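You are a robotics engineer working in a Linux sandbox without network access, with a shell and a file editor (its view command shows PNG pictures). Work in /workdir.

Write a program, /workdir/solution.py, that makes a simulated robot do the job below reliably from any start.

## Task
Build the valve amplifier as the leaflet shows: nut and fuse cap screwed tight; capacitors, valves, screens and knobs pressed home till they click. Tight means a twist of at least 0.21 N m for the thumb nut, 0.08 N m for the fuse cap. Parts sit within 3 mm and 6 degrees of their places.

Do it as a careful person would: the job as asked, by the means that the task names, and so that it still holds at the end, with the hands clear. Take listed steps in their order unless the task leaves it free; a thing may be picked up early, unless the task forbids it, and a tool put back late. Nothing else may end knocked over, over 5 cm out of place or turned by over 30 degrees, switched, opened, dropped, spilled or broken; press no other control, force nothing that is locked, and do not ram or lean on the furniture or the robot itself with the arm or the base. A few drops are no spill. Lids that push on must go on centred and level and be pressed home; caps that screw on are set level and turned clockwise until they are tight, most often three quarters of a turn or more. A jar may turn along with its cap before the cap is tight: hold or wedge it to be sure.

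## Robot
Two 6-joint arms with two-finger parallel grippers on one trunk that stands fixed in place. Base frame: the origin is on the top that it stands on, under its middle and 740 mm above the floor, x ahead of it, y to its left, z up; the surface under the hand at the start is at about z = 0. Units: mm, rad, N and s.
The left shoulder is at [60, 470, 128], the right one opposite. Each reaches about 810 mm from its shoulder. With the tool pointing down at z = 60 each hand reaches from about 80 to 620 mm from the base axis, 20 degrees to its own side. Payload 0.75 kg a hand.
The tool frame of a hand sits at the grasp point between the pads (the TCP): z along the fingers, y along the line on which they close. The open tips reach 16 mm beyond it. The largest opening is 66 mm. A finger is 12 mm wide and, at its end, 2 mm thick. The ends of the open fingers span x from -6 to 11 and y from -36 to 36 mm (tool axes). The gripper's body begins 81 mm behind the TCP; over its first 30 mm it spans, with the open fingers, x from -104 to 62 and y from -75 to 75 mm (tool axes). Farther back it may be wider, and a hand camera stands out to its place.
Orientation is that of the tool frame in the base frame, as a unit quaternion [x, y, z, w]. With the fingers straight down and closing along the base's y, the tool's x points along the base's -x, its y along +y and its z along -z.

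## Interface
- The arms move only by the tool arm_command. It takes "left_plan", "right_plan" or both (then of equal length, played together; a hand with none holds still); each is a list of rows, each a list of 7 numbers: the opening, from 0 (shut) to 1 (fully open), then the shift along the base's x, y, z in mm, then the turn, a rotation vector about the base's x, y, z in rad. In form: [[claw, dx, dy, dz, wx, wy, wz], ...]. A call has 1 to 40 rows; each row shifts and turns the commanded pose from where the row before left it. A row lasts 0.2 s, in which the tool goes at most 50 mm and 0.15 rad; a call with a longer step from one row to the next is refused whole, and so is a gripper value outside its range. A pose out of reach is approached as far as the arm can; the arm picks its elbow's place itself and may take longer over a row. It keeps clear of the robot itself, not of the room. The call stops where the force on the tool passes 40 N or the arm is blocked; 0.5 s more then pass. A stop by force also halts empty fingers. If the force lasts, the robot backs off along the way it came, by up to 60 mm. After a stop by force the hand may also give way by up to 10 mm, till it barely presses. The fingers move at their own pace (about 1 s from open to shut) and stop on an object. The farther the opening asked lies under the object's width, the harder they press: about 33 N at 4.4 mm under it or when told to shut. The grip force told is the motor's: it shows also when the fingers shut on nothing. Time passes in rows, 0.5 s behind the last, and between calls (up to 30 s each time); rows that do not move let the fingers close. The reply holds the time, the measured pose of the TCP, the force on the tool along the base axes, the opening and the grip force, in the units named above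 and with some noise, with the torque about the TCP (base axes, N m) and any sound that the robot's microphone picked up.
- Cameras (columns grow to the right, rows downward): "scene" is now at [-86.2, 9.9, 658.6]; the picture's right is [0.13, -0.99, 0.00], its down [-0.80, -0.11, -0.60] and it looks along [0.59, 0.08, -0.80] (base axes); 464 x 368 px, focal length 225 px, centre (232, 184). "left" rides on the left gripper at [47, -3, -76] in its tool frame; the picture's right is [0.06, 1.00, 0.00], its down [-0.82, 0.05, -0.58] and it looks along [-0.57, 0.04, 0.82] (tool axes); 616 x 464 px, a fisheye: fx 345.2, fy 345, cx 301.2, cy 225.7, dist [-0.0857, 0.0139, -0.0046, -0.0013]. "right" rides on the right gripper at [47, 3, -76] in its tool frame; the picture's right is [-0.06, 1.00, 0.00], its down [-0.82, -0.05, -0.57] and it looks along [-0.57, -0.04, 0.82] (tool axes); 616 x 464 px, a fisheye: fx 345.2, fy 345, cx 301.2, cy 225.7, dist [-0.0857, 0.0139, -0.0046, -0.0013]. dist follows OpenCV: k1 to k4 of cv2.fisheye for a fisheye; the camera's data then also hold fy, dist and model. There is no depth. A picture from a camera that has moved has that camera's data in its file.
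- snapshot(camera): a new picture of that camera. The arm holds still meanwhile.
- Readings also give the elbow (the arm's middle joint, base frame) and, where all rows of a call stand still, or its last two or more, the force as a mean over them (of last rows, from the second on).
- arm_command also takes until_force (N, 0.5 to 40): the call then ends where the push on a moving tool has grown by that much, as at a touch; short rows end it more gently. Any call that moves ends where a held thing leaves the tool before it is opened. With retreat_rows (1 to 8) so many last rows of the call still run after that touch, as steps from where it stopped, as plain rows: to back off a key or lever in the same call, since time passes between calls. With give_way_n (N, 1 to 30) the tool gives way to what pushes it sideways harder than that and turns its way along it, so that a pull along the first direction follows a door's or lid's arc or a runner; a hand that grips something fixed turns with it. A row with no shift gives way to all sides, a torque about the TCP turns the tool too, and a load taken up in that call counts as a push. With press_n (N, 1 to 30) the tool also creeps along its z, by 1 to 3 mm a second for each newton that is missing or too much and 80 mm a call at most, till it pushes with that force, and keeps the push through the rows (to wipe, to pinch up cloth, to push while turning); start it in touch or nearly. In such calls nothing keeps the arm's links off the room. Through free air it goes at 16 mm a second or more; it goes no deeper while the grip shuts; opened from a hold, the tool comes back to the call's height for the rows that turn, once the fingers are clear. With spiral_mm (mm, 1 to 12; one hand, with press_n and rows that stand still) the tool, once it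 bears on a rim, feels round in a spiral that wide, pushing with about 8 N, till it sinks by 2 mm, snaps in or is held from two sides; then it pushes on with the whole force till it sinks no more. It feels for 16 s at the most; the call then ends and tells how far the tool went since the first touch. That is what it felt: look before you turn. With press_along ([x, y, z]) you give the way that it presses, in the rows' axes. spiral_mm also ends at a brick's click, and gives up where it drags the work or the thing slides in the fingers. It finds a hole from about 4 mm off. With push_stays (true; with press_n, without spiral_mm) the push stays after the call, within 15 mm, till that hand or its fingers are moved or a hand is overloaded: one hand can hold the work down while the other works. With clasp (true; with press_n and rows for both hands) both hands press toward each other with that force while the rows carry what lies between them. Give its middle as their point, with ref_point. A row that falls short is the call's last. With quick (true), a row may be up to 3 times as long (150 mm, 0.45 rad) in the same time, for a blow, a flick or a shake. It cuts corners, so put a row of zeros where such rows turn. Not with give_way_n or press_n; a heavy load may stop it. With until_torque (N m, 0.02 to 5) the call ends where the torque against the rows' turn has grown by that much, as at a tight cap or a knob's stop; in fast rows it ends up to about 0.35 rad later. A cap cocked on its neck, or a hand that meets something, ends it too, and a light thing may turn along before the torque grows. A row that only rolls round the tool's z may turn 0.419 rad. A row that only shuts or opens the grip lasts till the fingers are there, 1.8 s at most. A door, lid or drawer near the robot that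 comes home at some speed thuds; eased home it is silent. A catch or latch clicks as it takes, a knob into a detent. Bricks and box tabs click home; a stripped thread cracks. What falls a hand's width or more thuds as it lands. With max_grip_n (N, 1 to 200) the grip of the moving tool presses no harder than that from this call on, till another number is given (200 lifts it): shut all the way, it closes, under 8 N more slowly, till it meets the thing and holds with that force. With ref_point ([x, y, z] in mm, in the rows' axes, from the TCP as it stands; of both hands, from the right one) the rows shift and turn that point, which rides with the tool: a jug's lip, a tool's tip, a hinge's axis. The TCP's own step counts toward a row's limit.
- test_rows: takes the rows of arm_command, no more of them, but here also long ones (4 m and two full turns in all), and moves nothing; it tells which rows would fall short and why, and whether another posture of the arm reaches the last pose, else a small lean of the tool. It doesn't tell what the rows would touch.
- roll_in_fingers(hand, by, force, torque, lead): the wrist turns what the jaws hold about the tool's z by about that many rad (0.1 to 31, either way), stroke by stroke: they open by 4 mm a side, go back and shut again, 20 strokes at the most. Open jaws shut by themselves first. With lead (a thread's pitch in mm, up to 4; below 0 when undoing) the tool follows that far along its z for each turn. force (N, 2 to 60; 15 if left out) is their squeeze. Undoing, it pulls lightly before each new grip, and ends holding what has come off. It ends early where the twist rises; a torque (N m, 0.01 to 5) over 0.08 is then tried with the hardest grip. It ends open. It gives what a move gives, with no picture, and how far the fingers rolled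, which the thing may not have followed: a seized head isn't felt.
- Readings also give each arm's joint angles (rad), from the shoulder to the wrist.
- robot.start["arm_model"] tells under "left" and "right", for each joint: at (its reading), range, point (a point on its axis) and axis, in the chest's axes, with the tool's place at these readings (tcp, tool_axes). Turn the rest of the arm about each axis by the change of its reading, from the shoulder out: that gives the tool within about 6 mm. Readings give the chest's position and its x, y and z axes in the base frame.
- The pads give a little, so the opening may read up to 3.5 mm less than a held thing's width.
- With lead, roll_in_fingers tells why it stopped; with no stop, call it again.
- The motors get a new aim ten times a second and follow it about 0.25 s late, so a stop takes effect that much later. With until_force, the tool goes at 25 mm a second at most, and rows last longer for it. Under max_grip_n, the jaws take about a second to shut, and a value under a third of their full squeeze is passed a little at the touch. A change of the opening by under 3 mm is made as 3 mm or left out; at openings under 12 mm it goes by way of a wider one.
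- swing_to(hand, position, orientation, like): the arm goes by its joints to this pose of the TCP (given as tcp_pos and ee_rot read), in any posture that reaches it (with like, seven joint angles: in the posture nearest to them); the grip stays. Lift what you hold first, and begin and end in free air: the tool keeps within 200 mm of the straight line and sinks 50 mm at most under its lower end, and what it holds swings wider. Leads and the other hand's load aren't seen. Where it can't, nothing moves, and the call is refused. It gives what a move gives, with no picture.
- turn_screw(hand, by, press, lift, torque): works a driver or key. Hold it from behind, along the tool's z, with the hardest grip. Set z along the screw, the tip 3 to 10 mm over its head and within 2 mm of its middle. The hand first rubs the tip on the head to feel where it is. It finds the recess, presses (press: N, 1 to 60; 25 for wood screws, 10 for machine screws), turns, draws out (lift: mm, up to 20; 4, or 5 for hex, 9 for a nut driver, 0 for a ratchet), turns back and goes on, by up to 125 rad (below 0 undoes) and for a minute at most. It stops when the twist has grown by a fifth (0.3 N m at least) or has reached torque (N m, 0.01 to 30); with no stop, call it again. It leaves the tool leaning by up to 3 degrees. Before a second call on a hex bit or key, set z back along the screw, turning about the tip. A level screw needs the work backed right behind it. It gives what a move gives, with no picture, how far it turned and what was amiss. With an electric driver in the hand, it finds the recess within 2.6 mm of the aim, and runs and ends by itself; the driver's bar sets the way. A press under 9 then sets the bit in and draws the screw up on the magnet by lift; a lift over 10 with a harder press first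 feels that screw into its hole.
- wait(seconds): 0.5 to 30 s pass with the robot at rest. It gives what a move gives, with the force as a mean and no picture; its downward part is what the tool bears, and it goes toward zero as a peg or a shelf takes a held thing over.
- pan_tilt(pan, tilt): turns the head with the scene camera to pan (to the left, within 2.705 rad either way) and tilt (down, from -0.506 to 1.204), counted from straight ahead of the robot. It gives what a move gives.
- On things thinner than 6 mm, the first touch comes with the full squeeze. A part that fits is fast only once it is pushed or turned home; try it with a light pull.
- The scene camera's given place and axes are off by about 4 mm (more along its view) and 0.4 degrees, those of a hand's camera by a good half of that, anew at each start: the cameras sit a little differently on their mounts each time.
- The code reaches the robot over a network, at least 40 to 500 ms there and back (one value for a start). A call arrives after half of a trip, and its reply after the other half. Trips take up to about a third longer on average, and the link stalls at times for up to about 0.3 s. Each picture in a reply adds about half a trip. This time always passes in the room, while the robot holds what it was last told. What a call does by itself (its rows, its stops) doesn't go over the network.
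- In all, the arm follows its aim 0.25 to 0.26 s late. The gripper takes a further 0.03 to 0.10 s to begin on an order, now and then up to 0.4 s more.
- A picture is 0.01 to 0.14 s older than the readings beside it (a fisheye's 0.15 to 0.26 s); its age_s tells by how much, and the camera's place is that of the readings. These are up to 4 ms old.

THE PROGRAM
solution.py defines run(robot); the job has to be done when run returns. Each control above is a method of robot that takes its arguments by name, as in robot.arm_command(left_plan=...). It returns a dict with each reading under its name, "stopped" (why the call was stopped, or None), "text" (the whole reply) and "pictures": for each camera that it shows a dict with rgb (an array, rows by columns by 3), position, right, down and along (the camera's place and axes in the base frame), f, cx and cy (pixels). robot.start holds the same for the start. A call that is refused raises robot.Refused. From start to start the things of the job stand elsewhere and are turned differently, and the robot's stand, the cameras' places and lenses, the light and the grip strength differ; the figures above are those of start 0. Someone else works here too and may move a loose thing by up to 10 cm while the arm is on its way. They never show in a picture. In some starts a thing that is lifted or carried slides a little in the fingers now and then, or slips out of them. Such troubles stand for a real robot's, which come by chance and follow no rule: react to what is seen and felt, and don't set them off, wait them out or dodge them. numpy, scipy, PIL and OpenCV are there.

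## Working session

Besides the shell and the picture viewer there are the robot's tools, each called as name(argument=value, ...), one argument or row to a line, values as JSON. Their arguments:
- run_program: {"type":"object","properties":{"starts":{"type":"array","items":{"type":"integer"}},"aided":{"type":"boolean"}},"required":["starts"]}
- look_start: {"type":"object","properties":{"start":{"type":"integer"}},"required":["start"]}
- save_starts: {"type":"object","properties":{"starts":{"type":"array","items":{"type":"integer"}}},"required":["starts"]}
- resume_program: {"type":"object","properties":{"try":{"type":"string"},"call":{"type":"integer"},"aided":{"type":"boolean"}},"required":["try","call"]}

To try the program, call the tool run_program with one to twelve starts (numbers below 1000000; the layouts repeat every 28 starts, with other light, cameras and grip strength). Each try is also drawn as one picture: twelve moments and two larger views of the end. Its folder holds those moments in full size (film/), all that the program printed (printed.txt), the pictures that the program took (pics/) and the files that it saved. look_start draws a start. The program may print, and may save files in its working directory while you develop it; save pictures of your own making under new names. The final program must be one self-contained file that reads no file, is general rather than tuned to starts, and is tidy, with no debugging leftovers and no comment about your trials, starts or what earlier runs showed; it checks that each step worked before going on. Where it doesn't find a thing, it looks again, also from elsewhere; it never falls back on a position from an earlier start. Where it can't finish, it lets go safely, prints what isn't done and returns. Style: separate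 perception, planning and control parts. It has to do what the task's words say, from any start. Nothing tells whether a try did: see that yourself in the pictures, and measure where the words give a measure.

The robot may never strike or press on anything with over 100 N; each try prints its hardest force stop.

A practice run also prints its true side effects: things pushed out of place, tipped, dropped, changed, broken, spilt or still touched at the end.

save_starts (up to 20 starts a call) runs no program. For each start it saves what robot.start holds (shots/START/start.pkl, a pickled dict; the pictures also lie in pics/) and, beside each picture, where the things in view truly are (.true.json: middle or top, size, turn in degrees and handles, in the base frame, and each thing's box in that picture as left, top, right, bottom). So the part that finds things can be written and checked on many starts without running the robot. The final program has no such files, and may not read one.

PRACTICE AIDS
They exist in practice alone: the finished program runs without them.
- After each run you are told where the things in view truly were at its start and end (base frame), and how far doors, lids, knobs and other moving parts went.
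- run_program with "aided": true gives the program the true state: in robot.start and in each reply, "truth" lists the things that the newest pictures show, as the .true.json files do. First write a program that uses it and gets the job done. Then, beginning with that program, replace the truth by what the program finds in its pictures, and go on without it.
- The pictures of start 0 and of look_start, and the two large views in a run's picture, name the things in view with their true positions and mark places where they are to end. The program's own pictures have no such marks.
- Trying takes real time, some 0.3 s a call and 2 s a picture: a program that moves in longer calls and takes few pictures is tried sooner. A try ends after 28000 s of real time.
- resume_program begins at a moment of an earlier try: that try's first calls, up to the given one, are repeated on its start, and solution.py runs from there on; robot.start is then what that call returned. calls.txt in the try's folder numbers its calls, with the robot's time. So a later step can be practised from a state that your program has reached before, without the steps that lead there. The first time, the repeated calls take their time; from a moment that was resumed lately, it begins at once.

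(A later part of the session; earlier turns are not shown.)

run_program(
  starts=[448,452,453,454,457,458,459,460,463,467,468,470],
)

```text
start 448: the program ran to its end; ended at 2001 s after 839 calls; force stops 0; side effects: none; picture: runs/040_start448/film.png
truly, at the start (base frame, mm): amplifier chassis middle [348.0, 50.0, 46.0], turned -90.0 degrees; ring transformer middle [305.0, 281.0, 15.0], turned -163.0 degrees; clamp disc middle [333.0, 503.0, 6.0], turned -27.0 degrees; fuse middle [368.0, -166.0, 20.0], turned -111.0 degrees; thumb nut middle [416.0, -222.0, 7.0], turned 70.0 degrees; blue capacitor middle [147.0, 90.0, 15.0], turned -35.0 degrees; blue capacitor middle [451.0, -152.0, 15.0], turned 165.0 degrees; red rectifier valve middle [221.0, -144.0, 13.0], turned 112.0 degrees; large black valve middle [598.0, 455.0, 16.0], turned 178.0 degrees; large black valve middle [409.0, 277.0, 16.0], turned 124.0 degrees; small green valve middle [514.0, 365.0, 10.0], turned -3.0 degrees; valve screen middle [107.0, -8.0, 15.0], turned 62.0 degrees; small green valve middle [358.0, -254.0, 10.0], turned -146.0 degrees; valve screen middle [171.0, 355.0, 15.0], turned -126.0 degrees; small green valve middle [223.0, 435.0, 10.0], turned 142.0 degrees; valve screen middle [537.0, -203.0, 15.0], turned 108.0 degrees
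truly, at the end (base frame, mm): amplifier chassis middle [348.0, 50.0, 46.0], turned -90.0 degrees; ring transformer middle [408.0, 158.0, 55.0], turned 166.0 degrees; clamp disc middle [409.0, 158.0, 75.0], turned -102.0 degrees; thumb nut middle [408.0, 158.0, 88.0], turned 87.0 degrees; blue capacitor middle [410.0, 5.0, 63.0], turned -87.0 degrees; blue capacitor middle [410.0, 70.0, 63.0], turned -42.0 degrees; red rectifier valve middle [342.0, 184.0, 71.0], turned -28.0 degrees; large black valve middle [342.0, -85.0, 80.0], turned 118.0 degrees; large black valve middle [342.0, -29.0, 80.0], turned 149.0 degrees; small green valve middle [342.0, 130.0, 63.0], turned 96.0 degrees; valve screen middle [342.0, 130.0, 66.0], turned -68.0 degrees; small green valve middle [342.0, 78.0, 63.0], turned -37.0 degrees; valve screen middle [342.0, 78.0, 66.0], turned -52.0 degrees; valve screen middle [342.0, 26.0, 66.0], turned -45.0 degrees; red knob middle [282.0, 120.0, 50.0], turned 120.0 degrees; blue knob middle [282.0, 50.0, 50.0], turned 52.0 degrees
The amplifier is built.

start 452: the program ran to its end; ended at 1955 s after 953 calls; force stops 0; side effects: none; picture: runs/040_start452/film.png
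truly, at the start (base frame, mm): amplifier chassis middle [348.0, 50.0, 46.0], turned -90.0 degrees; ring transformer middle [532.0, 376.0, 15.0], turned 87.0 degrees; clamp disc middle [276.0, 341.0, 6.0], turned 85.0 degrees; fuse middle [412.0, -153.0, 20.0], turned -110.0 degrees; thumb nut middle [375.0, -226.0, 7.0], turned 24.0 degrees; blue capacitor middle [275.0, -166.0, 15.0], turned 114.0 degrees; blue capacitor middle [185.0, -92.0, 15.0], turned -104.0 degrees; red rectifier valve middle [591.0, -320.0, 13.0], turned 36.0 degrees; large black valve middle [405.0, 366.0, 16.0], turned -19.0 degrees; large black valve middle [467.0, 267.0, 16.0], turned -26.0 degrees; small green valve middle [193.0, 486.0, 10.0], turned -65.0 degrees; valve screen middle [121.0, -74.0, 15.0], turned -72.0 degrees; small green valve middle [480.0, -87.0, 10.0], turned 161.0 degrees; valve screen middle [169.0, 199.0, 15.0], turned -55.0 degrees; small green valve middle [226.0, 264.0, 10.0], turned 175.0 degrees; valve screen middle [490.0, -215.0, 15.0], turned -167.0 degrees
truly, at the end (base frame, mm): amplifier chassis middle [348.0, 50.0, 46.0], turned -90.0 degrees; ring transformer middle [408.0, 158.0, 55.0], turned 37.0 degrees; clamp disc middle [409.0, 158.0, 75.0], turned 47.0 degrees; thumb nut middle [408.0, 158.0, 88.0], turned 101.0 degrees; blue capacitor middle [410.0, 70.0, 63.0], turned -53.0 degrees; blue capacitor middle [410.0, 5.0, 63.0], turned -23.0 degrees; red rectifier valve middle [342.0, 184.0, 71.0], turned -35.0 degrees; large black valve middle [342.0, -85.0, 80.0], turned 12.0 degrees; large black valve middle [342.0, -29.0, 80.0], turned 67.0 degrees; valve screen middle [342.0, 130.0, 66.0], turned -52.0 degrees; small green valve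 middle [342.0, 78.0, 63.0], turned 19.0 degrees; valve screen middle [342.0, 78.0, 66.0], turned -67.0 degrees; small green valve middle [342.0, 130.0, 63.0], turned 172.0 degrees; valve screen middle [342.0, 26.0, 66.0], turned -30.0 degrees; red knob middle [282.0, 120.0, 50.0], turned 98.0 degrees; blue knob middle [282.0, 50.0, 50.0], turned 59.0 degrees
The amplifier is built.

start 453: the program ran to its end; ended at 2114 s after 1011 calls; force stops 0; side effects: none; picture: runs/040_start453/film.png
truly, at the start (base frame, mm): amplifier chassis middle [379.0, 64.0, 46.0], turned -86.0 degrees; ring transformer middle [550.0, 350.0, 15.0], turned 9.0 degrees; clamp disc middle [345.0, 311.0, 6.0], turned 82.0 degrees; fuse middle [307.0, -145.0, 20.0], turned -94.0 degrees; thumb nut middle [226.0, -127.0, 7.0], turned -131.0 degrees; blue capacitor middle [254.0, -204.0, 15.0], turned 101.0 degrees; blue capacitor middle [376.0, -252.0, 15.0], turned 41.0 degrees; red rectifier valve middle [406.0, -169.0, 13.0], turned 88.0 degrees; large black valve middle [163.0, 222.0, 16.0], turned 6.0 degrees; large black valve middle [251.0, 444.0, 16.0], turned 71.0 degrees; small green valve middle [343.0, 402.0, 10.0], turned -152.0 degrees; valve screen middle [277.0, -287.0, 15.0], turned 134.0 degrees; small green valve middle [544.0, -341.0, 10.0], turned -22.0 degrees; valve screen middle [495.0, 445.0, 15.0], turned 11.0 degrees; small green valve middle [237.0, 347.0, 10.0], turned 106.0 degrees; valve screen middle [449.0, -292.0, 15.0], turned 93.0 degrees
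truly, at the end (base frame, mm): amplifier chassis middle [379.0, 64.0, 46.0], turned -86.0 degrees; ring transformer middle [432.0, 175.0, 55.0], turned -39.0 degrees; clamp disc middle [432.0, 175.0, 75.0], turned 49.0 degrees; thumb nut middle [431.0, 175.0, 88.0], turned -132.0 degrees; blue capacitor middle [444.0, 23.0, 63.0], turned -26.0 degrees; blue capacitor middle [439.0, 88.0, 63.0], turned -53.0 degrees; red rectifier valve middle [364.0, 197.0, 71.0], turned -31.0 degrees; large black valve middle [378.0, -16.0, 80.0], turned -165.0 degrees; large black valve middle [382.0, -71.0, 80.0], turned -11.0 degrees; valve screen middle [367.0, 143.0, 66.0], turned -34.0 degrees; valve screen middle [371.0, 91.0, 66.0], turned -48.0 degrees; valve screen middle [374.0, 39.0, 66.0], turned -41.0 degrees; red knob middle [308.0, 129.0, 50.0], turned 38.0 degrees; blue knob middle [313.0, 59.0, 50.0], turned 161.0 degrees; yellow knob middle [318.0, -11.0, 50.0], turned -163.0 degrees; fuse cap middle [448.0, -50.0, 64.0], turned 173.0 degrees
The amplifier is built.

start 454: the program ran to its end; ended at 1997 s after 989 calls; force stops 0; side effects: none; picture: runs/040_start454/film.png
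truly, at the start (base frame, mm): amplifier chassis middle [346.0, 72.0, 46.0], turned -89.0 degrees; ring transformer middle [364.0, 307.0, 15.0], turned 43.0 degrees; clamp disc middle [343.0, 501.0, 6.0], turned -101.0 degrees; fuse middle [319.0, -154.0, 20.0], turned -93.0 degrees; thumb nut middle [136.0, -356.0, 7.0], turned -5.0 degrees; blue capacitor middle [484.0, -271.0, 15.0], turned -176.0 degrees; blue capacitor middle [192.0, -29.0, 15.0], turned -89.0 degrees; red rectifier valve middle [483.0, -208.0, 13.0], turned -15.0 degrees; large black valve middle [522.0, 330.0, 16.0], turned 154.0 degrees; large black valve middle [388.0, 405.0, 16.0], turned -129.0 degrees; small green valve middle [243.0, 488.0, 10.0], turned -125.0 degrees; valve screen middle [413.0, -140.0, 15.0], turned -72.0 degrees; small green valve middle [252.0, -166.0, 10.0], turned -52.0 degrees; valve screen middle [568.0, 439.0, 15.0], turned 6.0 degrees; small green valve middle [146.0, 255.0, 10.0], turned -58.0 degrees; valve screen middle [60.0, -104.0, 15.0], turned -139.0 degrees
truly, at the end (base frame, mm): amplifier chassis middle [346.0, 72.0, 46.0], turned -89.0 degrees; ring transformer middle [406.0, 181.0, 55.0], turned 8.0 degrees; clamp disc middle [406.0, 181.0, 75.0], turned -176.0 degrees; thumb nut middle [405.0, 181.0, 88.0], turned -134.0 degrees; blue capacitor middle [409.0, 28.0, 63.0], turned -111.0 degrees; blue capacitor middle [408.0, 93.0, 63.0], turned -176.0 degrees; red rectifier valve middle [339.0, 206.0, 71.0], turned -48.0 degrees; large black valve middle [341.0, -7.0, 80.0], turned 10.0 degrees; large black valve middle [342.0, -63.0, 80.0], turned 45.0 degrees; valve screen middle [340.0, 152.0, 66.0], turned -24.0 degrees; valve screen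 middle [340.0, 100.0, 66.0], turned 44.0 degrees; valve screen middle [341.0, 48.0, 66.0], turned -49.0 degrees; red knob middle [280.0, 142.0, 50.0], turned -7.0 degrees; blue knob middle [280.0, 72.0, 50.0], turned -98.0 degrees; yellow knob middle [281.0, 2.0, 50.0], turned -161.0 degrees; fuse cap middle [410.0, -45.0, 64.0], turned 96.0 degrees
The amplifier is built.

start 457: the program ran to its end; ended at 1934 s after 921 calls; force stops 0; side effects: none; picture: runs/040_start457/film.png
truly, at the start (base frame, mm): amplifier chassis middle [235.0, 74.0, 46.0], turned 2.0 degrees; ring transformer middle [358.0, 274.0, 15.0], turned -121.0 degrees; clamp disc middle [225.0, 264.0, 6.0], turned 164.0 degrees; fuse middle [363.0, -186.0, 20.0], turned -126.0 degrees; thumb nut middle [437.0, -277.0, 7.0], turned -100.0 degrees; blue capacitor middle [468.0, -48.0, 15.0], turned 93.0 degrees; blue capacitor middle [501.0, -140.0, 15.0], turned 6.0 degrees; red rectifier valve middle [160.0, -121.0, 13.0], turned -1.0 degrees; large black valve middle [599.0, 378.0, 16.0], turned 14.0 degrees; large black valve middle [389.0, 366.0, 16.0], turned -147.0 degrees; small green valve middle [295.0, 434.0, 10.0], turned -71.0 degrees; valve screen middle [263.0, -292.0, 15.0], turned 71.0 degrees; small green valve middle [327.0, -92.0, 10.0], turned 103.0 degrees; valve screen middle [495.0, 385.0, 15.0], turned -54.0 degrees; small green valve middle [494.0, 198.0, 10.0], turned 121.0 degrees; valve screen middle [421.0, -143.0, 15.0], turned -90.0 degrees
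truly, at the end (base frame, mm): amplifier chassis middle [235.0, 74.0, 46.0], turned 2.0 degrees; ring transformer middle [125.0, 130.0, 55.0], turned -171.0 degrees; clamp disc middle [124.0, 131.0, 75.0], turned 138.0 degrees; thumb nut middle [125.0, 130.0, 88.0], turned -74.0 degrees; blue capacitor middle [213.0, 135.0, 63.0], turned -108.0 degrees; blue capacitor middle [278.0, 137.0, 63.0], turned -49.0 degrees; red rectifier valve middle [101.0, 64.0, 71.0], turned 14.0 degrees; large black valve middle [370.0, 72.0, 80.0], turned -52.0 degrees; large black valve middle [314.0, 70.0, 80.0], turned -2.0 degrees; valve screen middle [155.0, 65.0, 66.0], turned -1.0 degrees; small green valve middle [155.0, 65.0, 63.0], turned -22.0 degrees; valve screen middle [207.0, 67.0, 66.0], turned -63.0 degrees; small green valve middle [207.0, 67.0, 63.0], turned -29.0 degrees; valve screen middle [259.0, 69.0, 66.0], turned 9.0 degrees; red knob middle [167.0, 6.0, 50.0], turned -109.0 degrees; blue knob middle [237.0, 8.0, 50.0], turned 176.0 degrees
The amplifier is built.

start 458: the program ran to its end; ended at 2167 s after 925 calls; force stops 0; side effects: none; picture: runs/040_start458/film.png
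truly, at the start (base frame, mm): amplifier chassis middle [291.0, 70.0, 46.0], turned 2.0 degrees; ring transformer middle [422.0, 300.0, 15.0], turned -106.0 degrees; clamp disc middle [256.0, 338.0, 6.0], turned 168.0 degrees; fuse middle [333.0, -92.0, 20.0], turned -60.0 degrees; thumb nut middle [660.0, -237.0, 7.0], turned -7.0 degrees; blue capacitor middle [189.0, -123.0, 15.0], turned 70.0 degrees; blue capacitor middle [308.0, -236.0, 15.0], turned -115.0 degrees; red rectifier valve middle [428.0, -100.0, 13.0], turned -41.0 degrees; large black valve middle [316.0, 482.0, 16.0], turned 118.0 degrees; large black valve middle [420.0, 384.0, 16.0], turned -4.0 degrees; small green valve middle [658.0, 318.0, 10.0], turned 173.0 degrees; valve screen middle [103.0, -289.0, 15.0], turned 53.0 degrees; small green valve middle [470.0, -241.0, 10.0], turned -57.0 degrees; valve screen middle [72.0, 142.0, 15.0], turned 39.0 degrees; small green valve middle [339.0, 277.0, 10.0], turned 22.0 degrees; valve screen middle [577.0, -248.0, 15.0], turned 164.0 degrees
truly, at the end (base frame, mm): amplifier chassis middle [291.0, 70.0, 46.0], turned 2.0 degrees; ring transformer middle [181.0, 127.0, 55.0], turned -150.0 degrees; clamp disc middle [181.0, 127.0, 75.0], turned 140.0 degrees; thumb nut middle [181.0, 127.0, 88.0], turned 120.0 degrees; blue capacitor middle [269.0, 132.0, 63.0], turned -26.0 degrees; blue capacitor middle [334.0, 134.0, 63.0], turned -26.0 degrees; red rectifier valve middle [157.0, 60.0, 71.0], turned -5.0 degrees; large black valve middle [426.0, 69.0, 80.0], turned -120.0 degrees; large black valve middle [370.0, 67.0, 80.0], turned -43.0 degrees; valve screen middle [211.0, 62.0, 66.0], turned -128.0 degrees; small green valve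 middle [263.0, 63.0, 63.0], turned -138.0 degrees; valve screen middle [263.0, 63.0, 66.0], turned -21.0 degrees; valve screen middle [315.0, 65.0, 66.0], turned -100.0 degrees; red knob middle [223.0, 2.0, 50.0], turned -171.0 degrees; blue knob middle [293.0, 4.0, 50.0], turned 154.0 degrees; yellow knob middle [363.0, 7.0, 50.0], turned 83.0 degrees
The amplifier is built.

start 459: the program ran to its end; ended at 1953 s after 961 calls; force stops 0; side effects: none; picture: runs/040_start459/film.png
truly, at the start (base frame, mm): amplifier chassis middle [348.0, 50.0, 46.0], turned -90.0 degrees; ring transformer middle [340.0, 392.0, 15.0], turned -168.0 degrees; clamp disc middle [320.0, 262.0, 6.0], turned 81.0 degrees; fuse middle [385.0, -164.0, 20.0], turned -110.0 degrees; thumb nut middle [213.0, -71.0, 7.0], turned -103.0 degrees; blue capacitor middle [562.0, -236.0, 15.0], turned -149.0 degrees; blue capacitor middle [273.0, -158.0, 15.0], turned 166.0 degrees; red rectifier valve middle [284.0, -277.0, 13.0], turned 142.0 degrees; large black valve middle [577.0, 339.0, 16.0], turned -52.0 degrees; large black valve middle [388.0, 501.0, 16.0], turned -150.0 degrees; small green valve middle [89.0, 91.0, 10.0], turned -11.0 degrees; valve screen middle [479.0, 35.0, 15.0], turned 97.0 degrees; small green valve middle [211.0, -247.0, 10.0], turned -62.0 degrees; valve screen middle [157.0, 335.0, 15.0], turned 76.0 degrees; small green valve middle [495.0, 331.0, 10.0], turned 122.0 degrees; valve screen middle [103.0, -117.0, 15.0], turned -133.0 degrees
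truly, at the end (base frame, mm): amplifier chassis middle [348.0, 50.0, 46.0], turned -90.0 degrees; ring transformer middle [408.0, 158.0, 55.0], turned 135.0 degrees; clamp disc middle [409.0, 158.0, 75.0], turned 50.0 degrees; thumb nut middle [408.0, 158.0, 88.0], turned -162.0 degrees; blue capacitor middle [410.0, 5.0, 63.0], turned -61.0 degrees; blue capacitor middle [410.0, 70.0, 63.0], turned -54.0 degrees; red rectifier valve middle [342.0, 184.0, 71.0], turned -42.0 degrees; large black valve middle [342.0, -29.0, 80.0], turned 23.0 degrees; large black valve middle [342.0, -85.0, 80.0], turned 117.0 degrees; small green valve middle [342.0, 78.0, 63.0], turned 0.0 degrees; valve screen middle [342.0, 130.0, 66.0], turned -9.0 degrees; valve screen middle [342.0, 78.0, 66.0], turned -143.0 degrees; small green valve middle [342.0, 130.0, 63.0], turned 12.0 degrees; valve screen middle [342.0, 26.0, 66.0], turned -75.0 degrees; red knob middle [282.0, 120.0, 50.0], turned -40.0 degrees; blue knob middle [282.0, 50.0, 50.0], turned -74.0 degrees
The amplifier is built.

start 460: the program ran to its end; ended at 1877 s after 898 calls; force stops 0; side effects: none; picture: runs/040_start460/film.png
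truly, at the start (base frame, mm): amplifier chassis middle [200.0, 192.0, 46.0], turned 2.0 degrees; ring transformer middle [306.0, 457.0, 15.0], turned 42.0 degrees; clamp disc middle [242.0, 372.0, 6.0], turned 84.0 degrees; fuse middle [229.0, -4.0, 20.0], turned -97.0 degrees; thumb nut middle [347.0, -245.0, 7.0], turned 11.0 degrees; blue capacitor middle [435.0, 208.0, 15.0], turned 135.0 degrees; blue capacitor middle [202.0, -238.0, 15.0], turned 147.0 degrees; red rectifier valve middle [403.0, -20.0, 13.0], turned 121.0 degrees; large black valve middle [627.0, 432.0, 16.0], turned -108.0 degrees; large black valve middle [238.0, 558.0, 16.0], turned -43.0 degrees; small green valve middle [451.0, 94.0, 10.0], turned 129.0 degrees; valve screen middle [445.0, -251.0, 15.0], turned 0.0 degrees; small green valve middle [135.0, 14.0, 10.0], turned 28.0 degrees; valve screen middle [393.0, 405.0, 15.0], turned 144.0 degrees; small green valve middle [469.0, 298.0, 10.0], turned -153.0 degrees; valve screen middle [461.0, 0.0, 15.0], turned 107.0 degrees
truly, at the end (base frame, mm): amplifier chassis middle [200.0, 192.0, 46.0], turned 2.0 degrees; ring transformer middle [91.0, 248.0, 55.0], turned -38.0 degrees; clamp disc middle [91.0, 248.0, 75.0], turned 33.0 degrees; thumb nut middle [90.0, 248.0, 88.0], turned -67.0 degrees; blue capacitor middle [178.0, 253.0, 63.0], turned -71.0 degrees; blue capacitor middle [243.0, 256.0, 63.0], turned -43.0 degrees; red rectifier valve middle [67.0, 181.0, 71.0], turned -43.0 degrees; large black valve middle [335.0, 191.0, 80.0], turned 129.0 degrees; large black valve middle [280.0, 189.0, 80.0], turned -64.0 degrees; valve screen middle [121.0, 183.0, 66.0], turned -76.0 degrees; valve screen middle [173.0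, 185.0, 66.0], turned 4.0 degrees; valve screen middle [225.0, 187.0, 66.0], turned -43.0 degrees; red knob middle [133.0, 123.0, 50.0], turned -29.0 degrees; blue knob middle [203.0, 126.0, 50.0], turned 103.0 degrees; yellow knob middle [273.0, 129.0, 50.0], turned 37.0 degrees; fuse cap middle [316.0, 259.0, 64.0], turned -35.0 degrees
The amplifier is built.

start 463: the program ran to its end; ended at 2025 s after 987 calls; force stops 0; side effects: none; picture: runs/040_start463/film.png
truly, at the start (base frame, mm): amplifier chassis middle [394.0, 44.0, 46.0], turned -90.0 degrees; ring transformer middle [571.0, 356.0, 15.0], turned 174.0 degrees; clamp disc middle [339.0, 263.0, 6.0], turned 88.0 degrees; fuse middle [257.0, -116.0, 20.0], turned -107.0 degrees; thumb nut middle [182.0, -314.0, 7.0], turned 172.0 degrees; blue capacitor middle [502.0, -184.0, 15.0], turned 58.0 degrees; blue capacitor middle [423.0, -317.0, 15.0], turned -50.0 degrees; red rectifier valve middle [226.0, -42.0, 13.0], turned -117.0 degrees; large black valve middle [465.0, 276.0, 16.0], turned 85.0 degrees; large black valve middle [129.0, 126.0, 16.0], turned -67.0 degrees; small green valve middle [511.0, 393.0, 10.0], turned 98.0 degrees; valve screen middle [325.0, -257.0, 15.0], turned 64.0 degrees; small green valve middle [510.0, -238.0, 10.0], turned 6.0 degrees; valve screen middle [118.0, 292.0, 15.0], turned 121.0 degrees; small green valve middle [211.0, 182.0, 10.0], turned -76.0 degrees; valve screen middle [591.0, -169.0, 15.0], turned -179.0 degrees
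truly, at the end (base frame, mm): amplifier chassis middle [394.0, 44.0, 46.0], turned -90.0 degrees; ring transformer middle [455.0, 152.0, 55.0], turned -37.0 degrees; clamp disc middle [455.0, 152.0, 75.0], turned 59.0 degrees; thumb nut middle [454.0, 152.0, 88.0], turned 161.0 degrees; blue capacitor middle [456.0, 64.0, 63.0], turned 40.0 degrees; blue capacitor middle [456.0, -1.0, 63.0], turned 77.0 degrees; red rectifier valve middle [388.0, 178.0, 71.0], turned -66.0 degrees; large black valve middle [387.0, -91.0, 80.0], turned -1.0 degrees; large black valve middle [388.0, -35.0, 80.0], turned 54.0 degrees; valve screen middle [388.0, 124.0, 66.0], turned -28.0 degrees; small green valve middle [388.0, 72.0, 63.0], turned -47.0 degrees; valve screen middle [388.0, 72.0, 66.0], turned 50.0 degrees; small green valve middle [388.0, 124.0, 63.0], turned -90.0 degrees; valve screen middle [388.0, 20.0, 66.0], turned -68.0 degrees; red knob middle [328.0, 115.0, 50.0], turned -146.0 degrees; blue knob middle [328.0, 45.0, 50.0], turned 70.0 degrees
The amplifier is built.

start 467: the program ran to its end; ended at 678 s after 338 calls; force stops 0; side effects: none; picture: runs/040_start467/film.png
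truly, at the start (base frame, mm): amplifier chassis middle [195.0, 196.0, 46.0], turned 0.0 degrees; ring transformer middle [310.0, 609.0, 15.0], turned 12.0 degrees; clamp disc middle [506.0, 530.0, 6.0], turned 101.0 degrees; fuse middle [307.0, 41.0, 20.0], turned -81.0 degrees; thumb nut middle [350.0, -87.0, 7.0], turned 32.0 degrees; blue capacitor middle [475.0, 233.0, 15.0], turned 58.0 degrees; blue capacitor middle [455.0, -27.0, 15.0], turned 12.0 degrees; red rectifier valve middle [553.0, -98.0, 13.0], turned 120.0 degrees; large black valve middle [359.0, 462.0, 16.0], turned -65.0 degrees; large black valve middle [445.0, 303.0, 16.0], turned 20.0 degrees; small green valve middle [290.0, 458.0, 10.0], turned -123.0 degrees; valve screen middle [370.0, -189.0, 15.0], turned 75.0 degrees; small green valve middle [459.0, 96.0, 10.0], turned 75.0 degrees; valve screen middle [503.0, 444.0, 15.0], turned 47.0 degrees; small green valve middle [419.0, 579.0, 10.0], turned -54.0 degrees; valve screen middle [232.0, 31.0, 15.0], turned -145.0 degrees
truly, at the end (base frame, mm): amplifier chassis middle [195.0, 196.0, 46.0], turned 0.0 degrees; ring transformer middle [88.0, 256.0, 55.0], turned -101.0 degrees; clamp disc middle [87.0, 257.0, 75.0], turned 9.0 degrees; fuse middle [314.0, 257.0, 56.0], turned -87.0 degrees; thumb nut middle [88.0, 256.0, 88.0], turned -11.0 degrees; blue capacitor middle [475.0, 233.0, 15.0], turned 58.0 degrees; blue capacitor middle [455.0, -27.0, 15.0], turned 12.0 degrees; red rectifier valve middle [553.0, -98.0, 13.0], turned 120.0 degrees; large black valve middle [359.0, 462.0, 16.0], turned -65.0 degrees; large black valve middle [445.0, 303.0, 16.0], turned 20.0 degrees; small green valve middle [290.0, 458.0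, 10.0], turned -123.0 degrees; valve screen middle [370.0, -189.0, 15.0], turned 75.0 degrees; small green valve middle [459.0, 96.0, 10.0], turned 75.0 degrees; valve screen middle [503.0, 444.0, 15.0], turned 47.0 degrees; small green valve middle [419.0, 579.0, 10.0], turned -54.0 degrees; valve screen middle [232.0, 31.0, 15.0], turned -145.0 degrees
Stopped, since the fingers do not get down beside the fuse cap. Not done: fuse cap, C1, C2, V2, V3, V4, screen V2, screen V3, screen V4, V1, V5, V6, GAIN, TONE, LEVEL.

start 468: the program ran to its end; ended at 2098 s after 968 calls; force stops 0; side effects: none; picture: runs/040_start468/film.png
truly, at the start (base frame, mm): amplifier chassis middle [348.0, 50.0, 46.0], turned -90.0 degrees; ring transformer middle [653.0, 347.0, 15.0], turned -46.0 degrees; clamp disc middle [374.0, 304.0, 6.0], turned -117.0 degrees; fuse middle [326.0, -149.0, 20.0], turned -94.0 degrees; thumb nut middle [507.0, -407.0, 7.0], turned -77.0 degrees; blue capacitor middle [240.0, -205.0, 15.0], turned 102.0 degrees; blue capacitor middle [166.0, -4.0, 15.0], turned 67.0 degrees; red rectifier valve middle [358.0, -237.0, 13.0], turned 173.0 degrees; large black valve middle [410.0, 395.0, 16.0], turned 136.0 degrees; large black valve middle [93.0, 309.0, 16.0], turned 143.0 degrees; small green valve middle [484.0, 158.0, 10.0], turned 90.0 degrees; valve screen middle [295.0, -316.0, 15.0], turned 158.0 degrees; small green valve middle [400.0, -151.0, 10.0], turned 168.0 degrees; valve screen middle [103.0, 148.0, 15.0], turned -77.0 degrees; small green valve middle [515.0, 328.0, 10.0], turned 16.0 degrees; valve screen middle [102.0, -238.0, 15.0], turned 43.0 degrees
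truly, at the end (base frame, mm): amplifier chassis middle [348.0, 50.0, 46.0], turned -90.0 degrees; ring transformer middle [408.0, 158.0, 55.0], turned 104.0 degrees; clamp disc middle [409.0, 157.0, 75.0], turned -154.0 degrees; thumb nut middle [408.0, 157.0, 88.0], turned 40.0 degrees; blue capacitor middle [410.0, 4.0, 63.0], turned 119.0 degrees; blue capacitor middle [410.0, 69.0, 63.0], turned -167.0 degrees; red rectifier valve middle [342.0, 184.0, 71.0], turned -35.0 degrees; large black valve middle [341.0, -29.0, 80.0], turned 1.0 degrees; large black valve middle [341.0, -85.0, 80.0], turned 37.0 degrees; valve screen middle [342.0, 130.0, 66.0], turned -23.0 degrees; valve screen middle [342.0, 78.0, 66.0], turned -64.0 degrees; valve screen middle [342.0, 26.0, 66.0], turned -45.0 degrees; red knob middle [282.0, 120.0, 50.0], turned 167.0 degrees; blue knob middle [282.0, 50.0, 50.0], turned 169.0 degrees; yellow knob middle [281.0, -20.0, 50.0], turned 88.0 degrees; fuse cap middle [409.0, -69.0, 64.0], turned 141.0 degrees
The amplifier is built.

start 470: the program ran to its end; ended at 2500 s after 1102 calls; force stops 0; side effects: none; picture: runs/040_start470/film.png
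truly, at the start (base frame, mm): amplifier chassis middle [298.0, 0.0, 46.0], turned -90.0 degrees; ring transformer middle [162.0, 304.0, 15.0], turned -106.0 degrees; clamp disc middle [299.0, 320.0, 6.0], turned 115.0 degrees; fuse middle [252.0, -206.0, 20.0], turned -102.0 degrees; thumb nut middle [431.0, -316.0, 7.0], turned -86.0 degrees; blue capacitor middle [224.0, -264.0, 15.0], turned -87.0 degrees; blue capacitor middle [135.0, 29.0, 15.0], turned -45.0 degrees; red rectifier valve middle [340.0, -208.0, 13.0], turned -146.0 degrees; large black valve middle [475.0, 426.0, 16.0], turned -52.0 degrees; large black valve middle [344.0, 231.0, 16.0], turned -95.0 degrees; small green valve middle [455.0, 257.0, 10.0], turned -90.0 degrees; valve screen middle [502.0, -289.0, 15.0], turned 166.0 degrees; small green valve middle [410.0, -193.0, 10.0], turned -70.0 degrees; valve screen middle [61.0, 135.0, 15.0], turned 43.0 degrees; small green valve middle [586.0, 241.0, 10.0], turned 81.0 degrees; valve screen middle [324.0, -286.0, 15.0], turned 72.0 degrees
truly, at the end (base frame, mm): amplifier chassis middle [298.0, 0.0, 46.0], turned -90.0 degrees; ring transformer middle [358.0, 108.0, 55.0], turned -113.0 degrees; clamp disc middle [358.0, 109.0, 75.0], turned 76.0 degrees; thumb nut middle [358.0, 108.0, 88.0], turned -68.0 degrees; blue capacitor middle [360.0, -45.0, 63.0], turned 124.0 degrees; blue capacitor middle [360.0, 20.0, 63.0], turned 20.0 degrees; red rectifier valve middle [292.0, 134.0, 71.0], turned -10.0 degrees; large black valve middle [292.0, -135.0, 80.0], turned -31.0 degrees; large black valve middle [292.0, -79.0, 80.0], turned 47.0 degrees; small green valve middle [292.0, 80.0, 63.0], turned -64.0 degrees; valve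 screen middle [292.0, 80.0, 66.0], turned -17.0 degrees; small green valve middle [292.0, 28.0, 63.0], turned 152.0 degrees; valve screen middle [292.0, 28.0, 66.0], turned 31.0 degrees; valve screen middle [292.0, -24.0, 66.0], turned 149.0 degrees; red knob middle [232.0, 70.0, 50.0], turned -170.0 degrees; blue knob middle [232.0, 0.0, 50.0], turned -108.0 degrees
The amplifier is built.
```

```bash
cd /workdir/runs; head -5 040_start467/calls.txt | cut -c1-250; echo; sed -n '232,338p' 040_start467/calls.txt | cut -c1-170; ls 040_start467 040_start467/pics | tail -40 | tr '\n' ' '
```

```text
1 1.9 s arm_command
2 3.8 s arm_command
3 3.9 s snapshot
4 11.0 s arm_command
5 11.2 s snapshot

232 543.3 s arm_command
233 544.3 s arm_command
234 545.4 s arm_command
235 546.4 s arm_command
236 547.5 s arm_command
237 548.5 s arm_command
238 549.4 s arm_command
239 550.3 s arm_command
240 551.1 s arm_command
241 552.2 s arm_command
242 553.2 s arm_command
243 554.3 s arm_command
244 555.3 s arm_command
245 556.4 s arm_command
246 557.4 s arm_command
247 558.3 s arm_command
248 559.1 s arm_command
249 560.0 s arm_command
250 561.0 s arm_command
251 562.1 s arm_command
252 563.5 s arm_command
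253 566.7 s arm_command
254 566.8 s snapshot
255 569.8 s arm_command
256 571.2 s arm_command
257 573.3 s arm_command
258 574.7 s arm_command
259 575.8 s arm_command
260 576.8 s arm_command
261 577.9 s arm_command
262 579.0 s arm_command
263 580.0 s arm_command
264 580.9 s arm_command
265 581.9 s arm_command
266 583.4 s arm_command
267 584.4 s arm_command
268 585.5 s arm_command
269 586.5 s arm_command
270 587.6 s arm_command
271 588.6 s arm_command
272 589.6 s arm_command
273 590.5 s arm_command
274 591.6 s arm_command
275 592.6 s arm_command
276 593.7 s arm_command
277 595.1 s arm_command
278 598.5 s arm_command
279 598.7 s snapshot
280 601.9 s arm_command
281 603.4 s arm_command
282 605.2 s arm_command
283 606.3 s arm_command
284 607.3 s arm_command
285 608.4 s arm_command
286 609.5 s arm_command
287 610.5 s arm_command
288 611.4 s arm_command
289 612.2 s arm_command
290 613.3 s arm_command
291 614.7 s arm_command
292 615.8 s arm_command
293 616.8 s arm_command
294 617.9 s arm_command
295 618.9 s arm_command
296 620.0 s arm_command
297 620.8 s arm_command
298 621.7 s arm_command
299 622.5 s arm_command
300 624.0 s arm_command
301 625.0 s arm_command
302 626.5 s arm_command
303 630.0 s arm_command
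304 630.1 s snapshot
305 632.4 s arm_command
306 633.9 s arm_command
307 634.9 s arm_command
308 636.4 s arm_command
309 637.5 s arm_command
310 638.9 s arm_command
311 639.9 s arm_command
312 641.4 s arm_command
313 644.4 s arm_command
314 644.6 s snapshot
315 647.0 s arm_command
316 648.5 s arm_command
317 650.4 s arm_command
318 651.8 s arm_command
319 653.3 s arm_command
320 654.7 s arm_command
321 656.2 s arm_command
322 657.6 s arm_command
323 658.7 s arm_command
324 659.5 s arm_command
325 660.6 s arm_command
326 662.0 s arm_command
327 663.5 s arm_command
328 664.9 s arm_command
329 666.4 s arm_command
330 667.8 s arm_command
331 669.3 s arm_command
332 670.1 s arm_command
333 671.0 s arm_command
334 671.8 s arm_command
335 673.3 s arm_command
336 674.3 s arm_command
337 676.0 s arm_command
338 678.0 s arm_command
115_right.json 115_right.png 132_left.json 132_left.png 142_left.json 142_left.png 146_left.json 146_left.png 153_left.json 153_left.png 162_left.json 162_left.png 170_left.json 170_left.png 179_left.json 179_left.png 187_left.json 187_left.png 197_left.json 197_left.png 206_left.json 206_left.png 219_left.json 219_left.png 231_left.json 231_left.png 239_left.json 239_left.png 241_left.json 241_left.png 267_left.json 267_left.png 293_left.json 293_left.png 319_left.json 319_left.png 345_left.json 345_left.png 356_left.json 356_left.png 
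```

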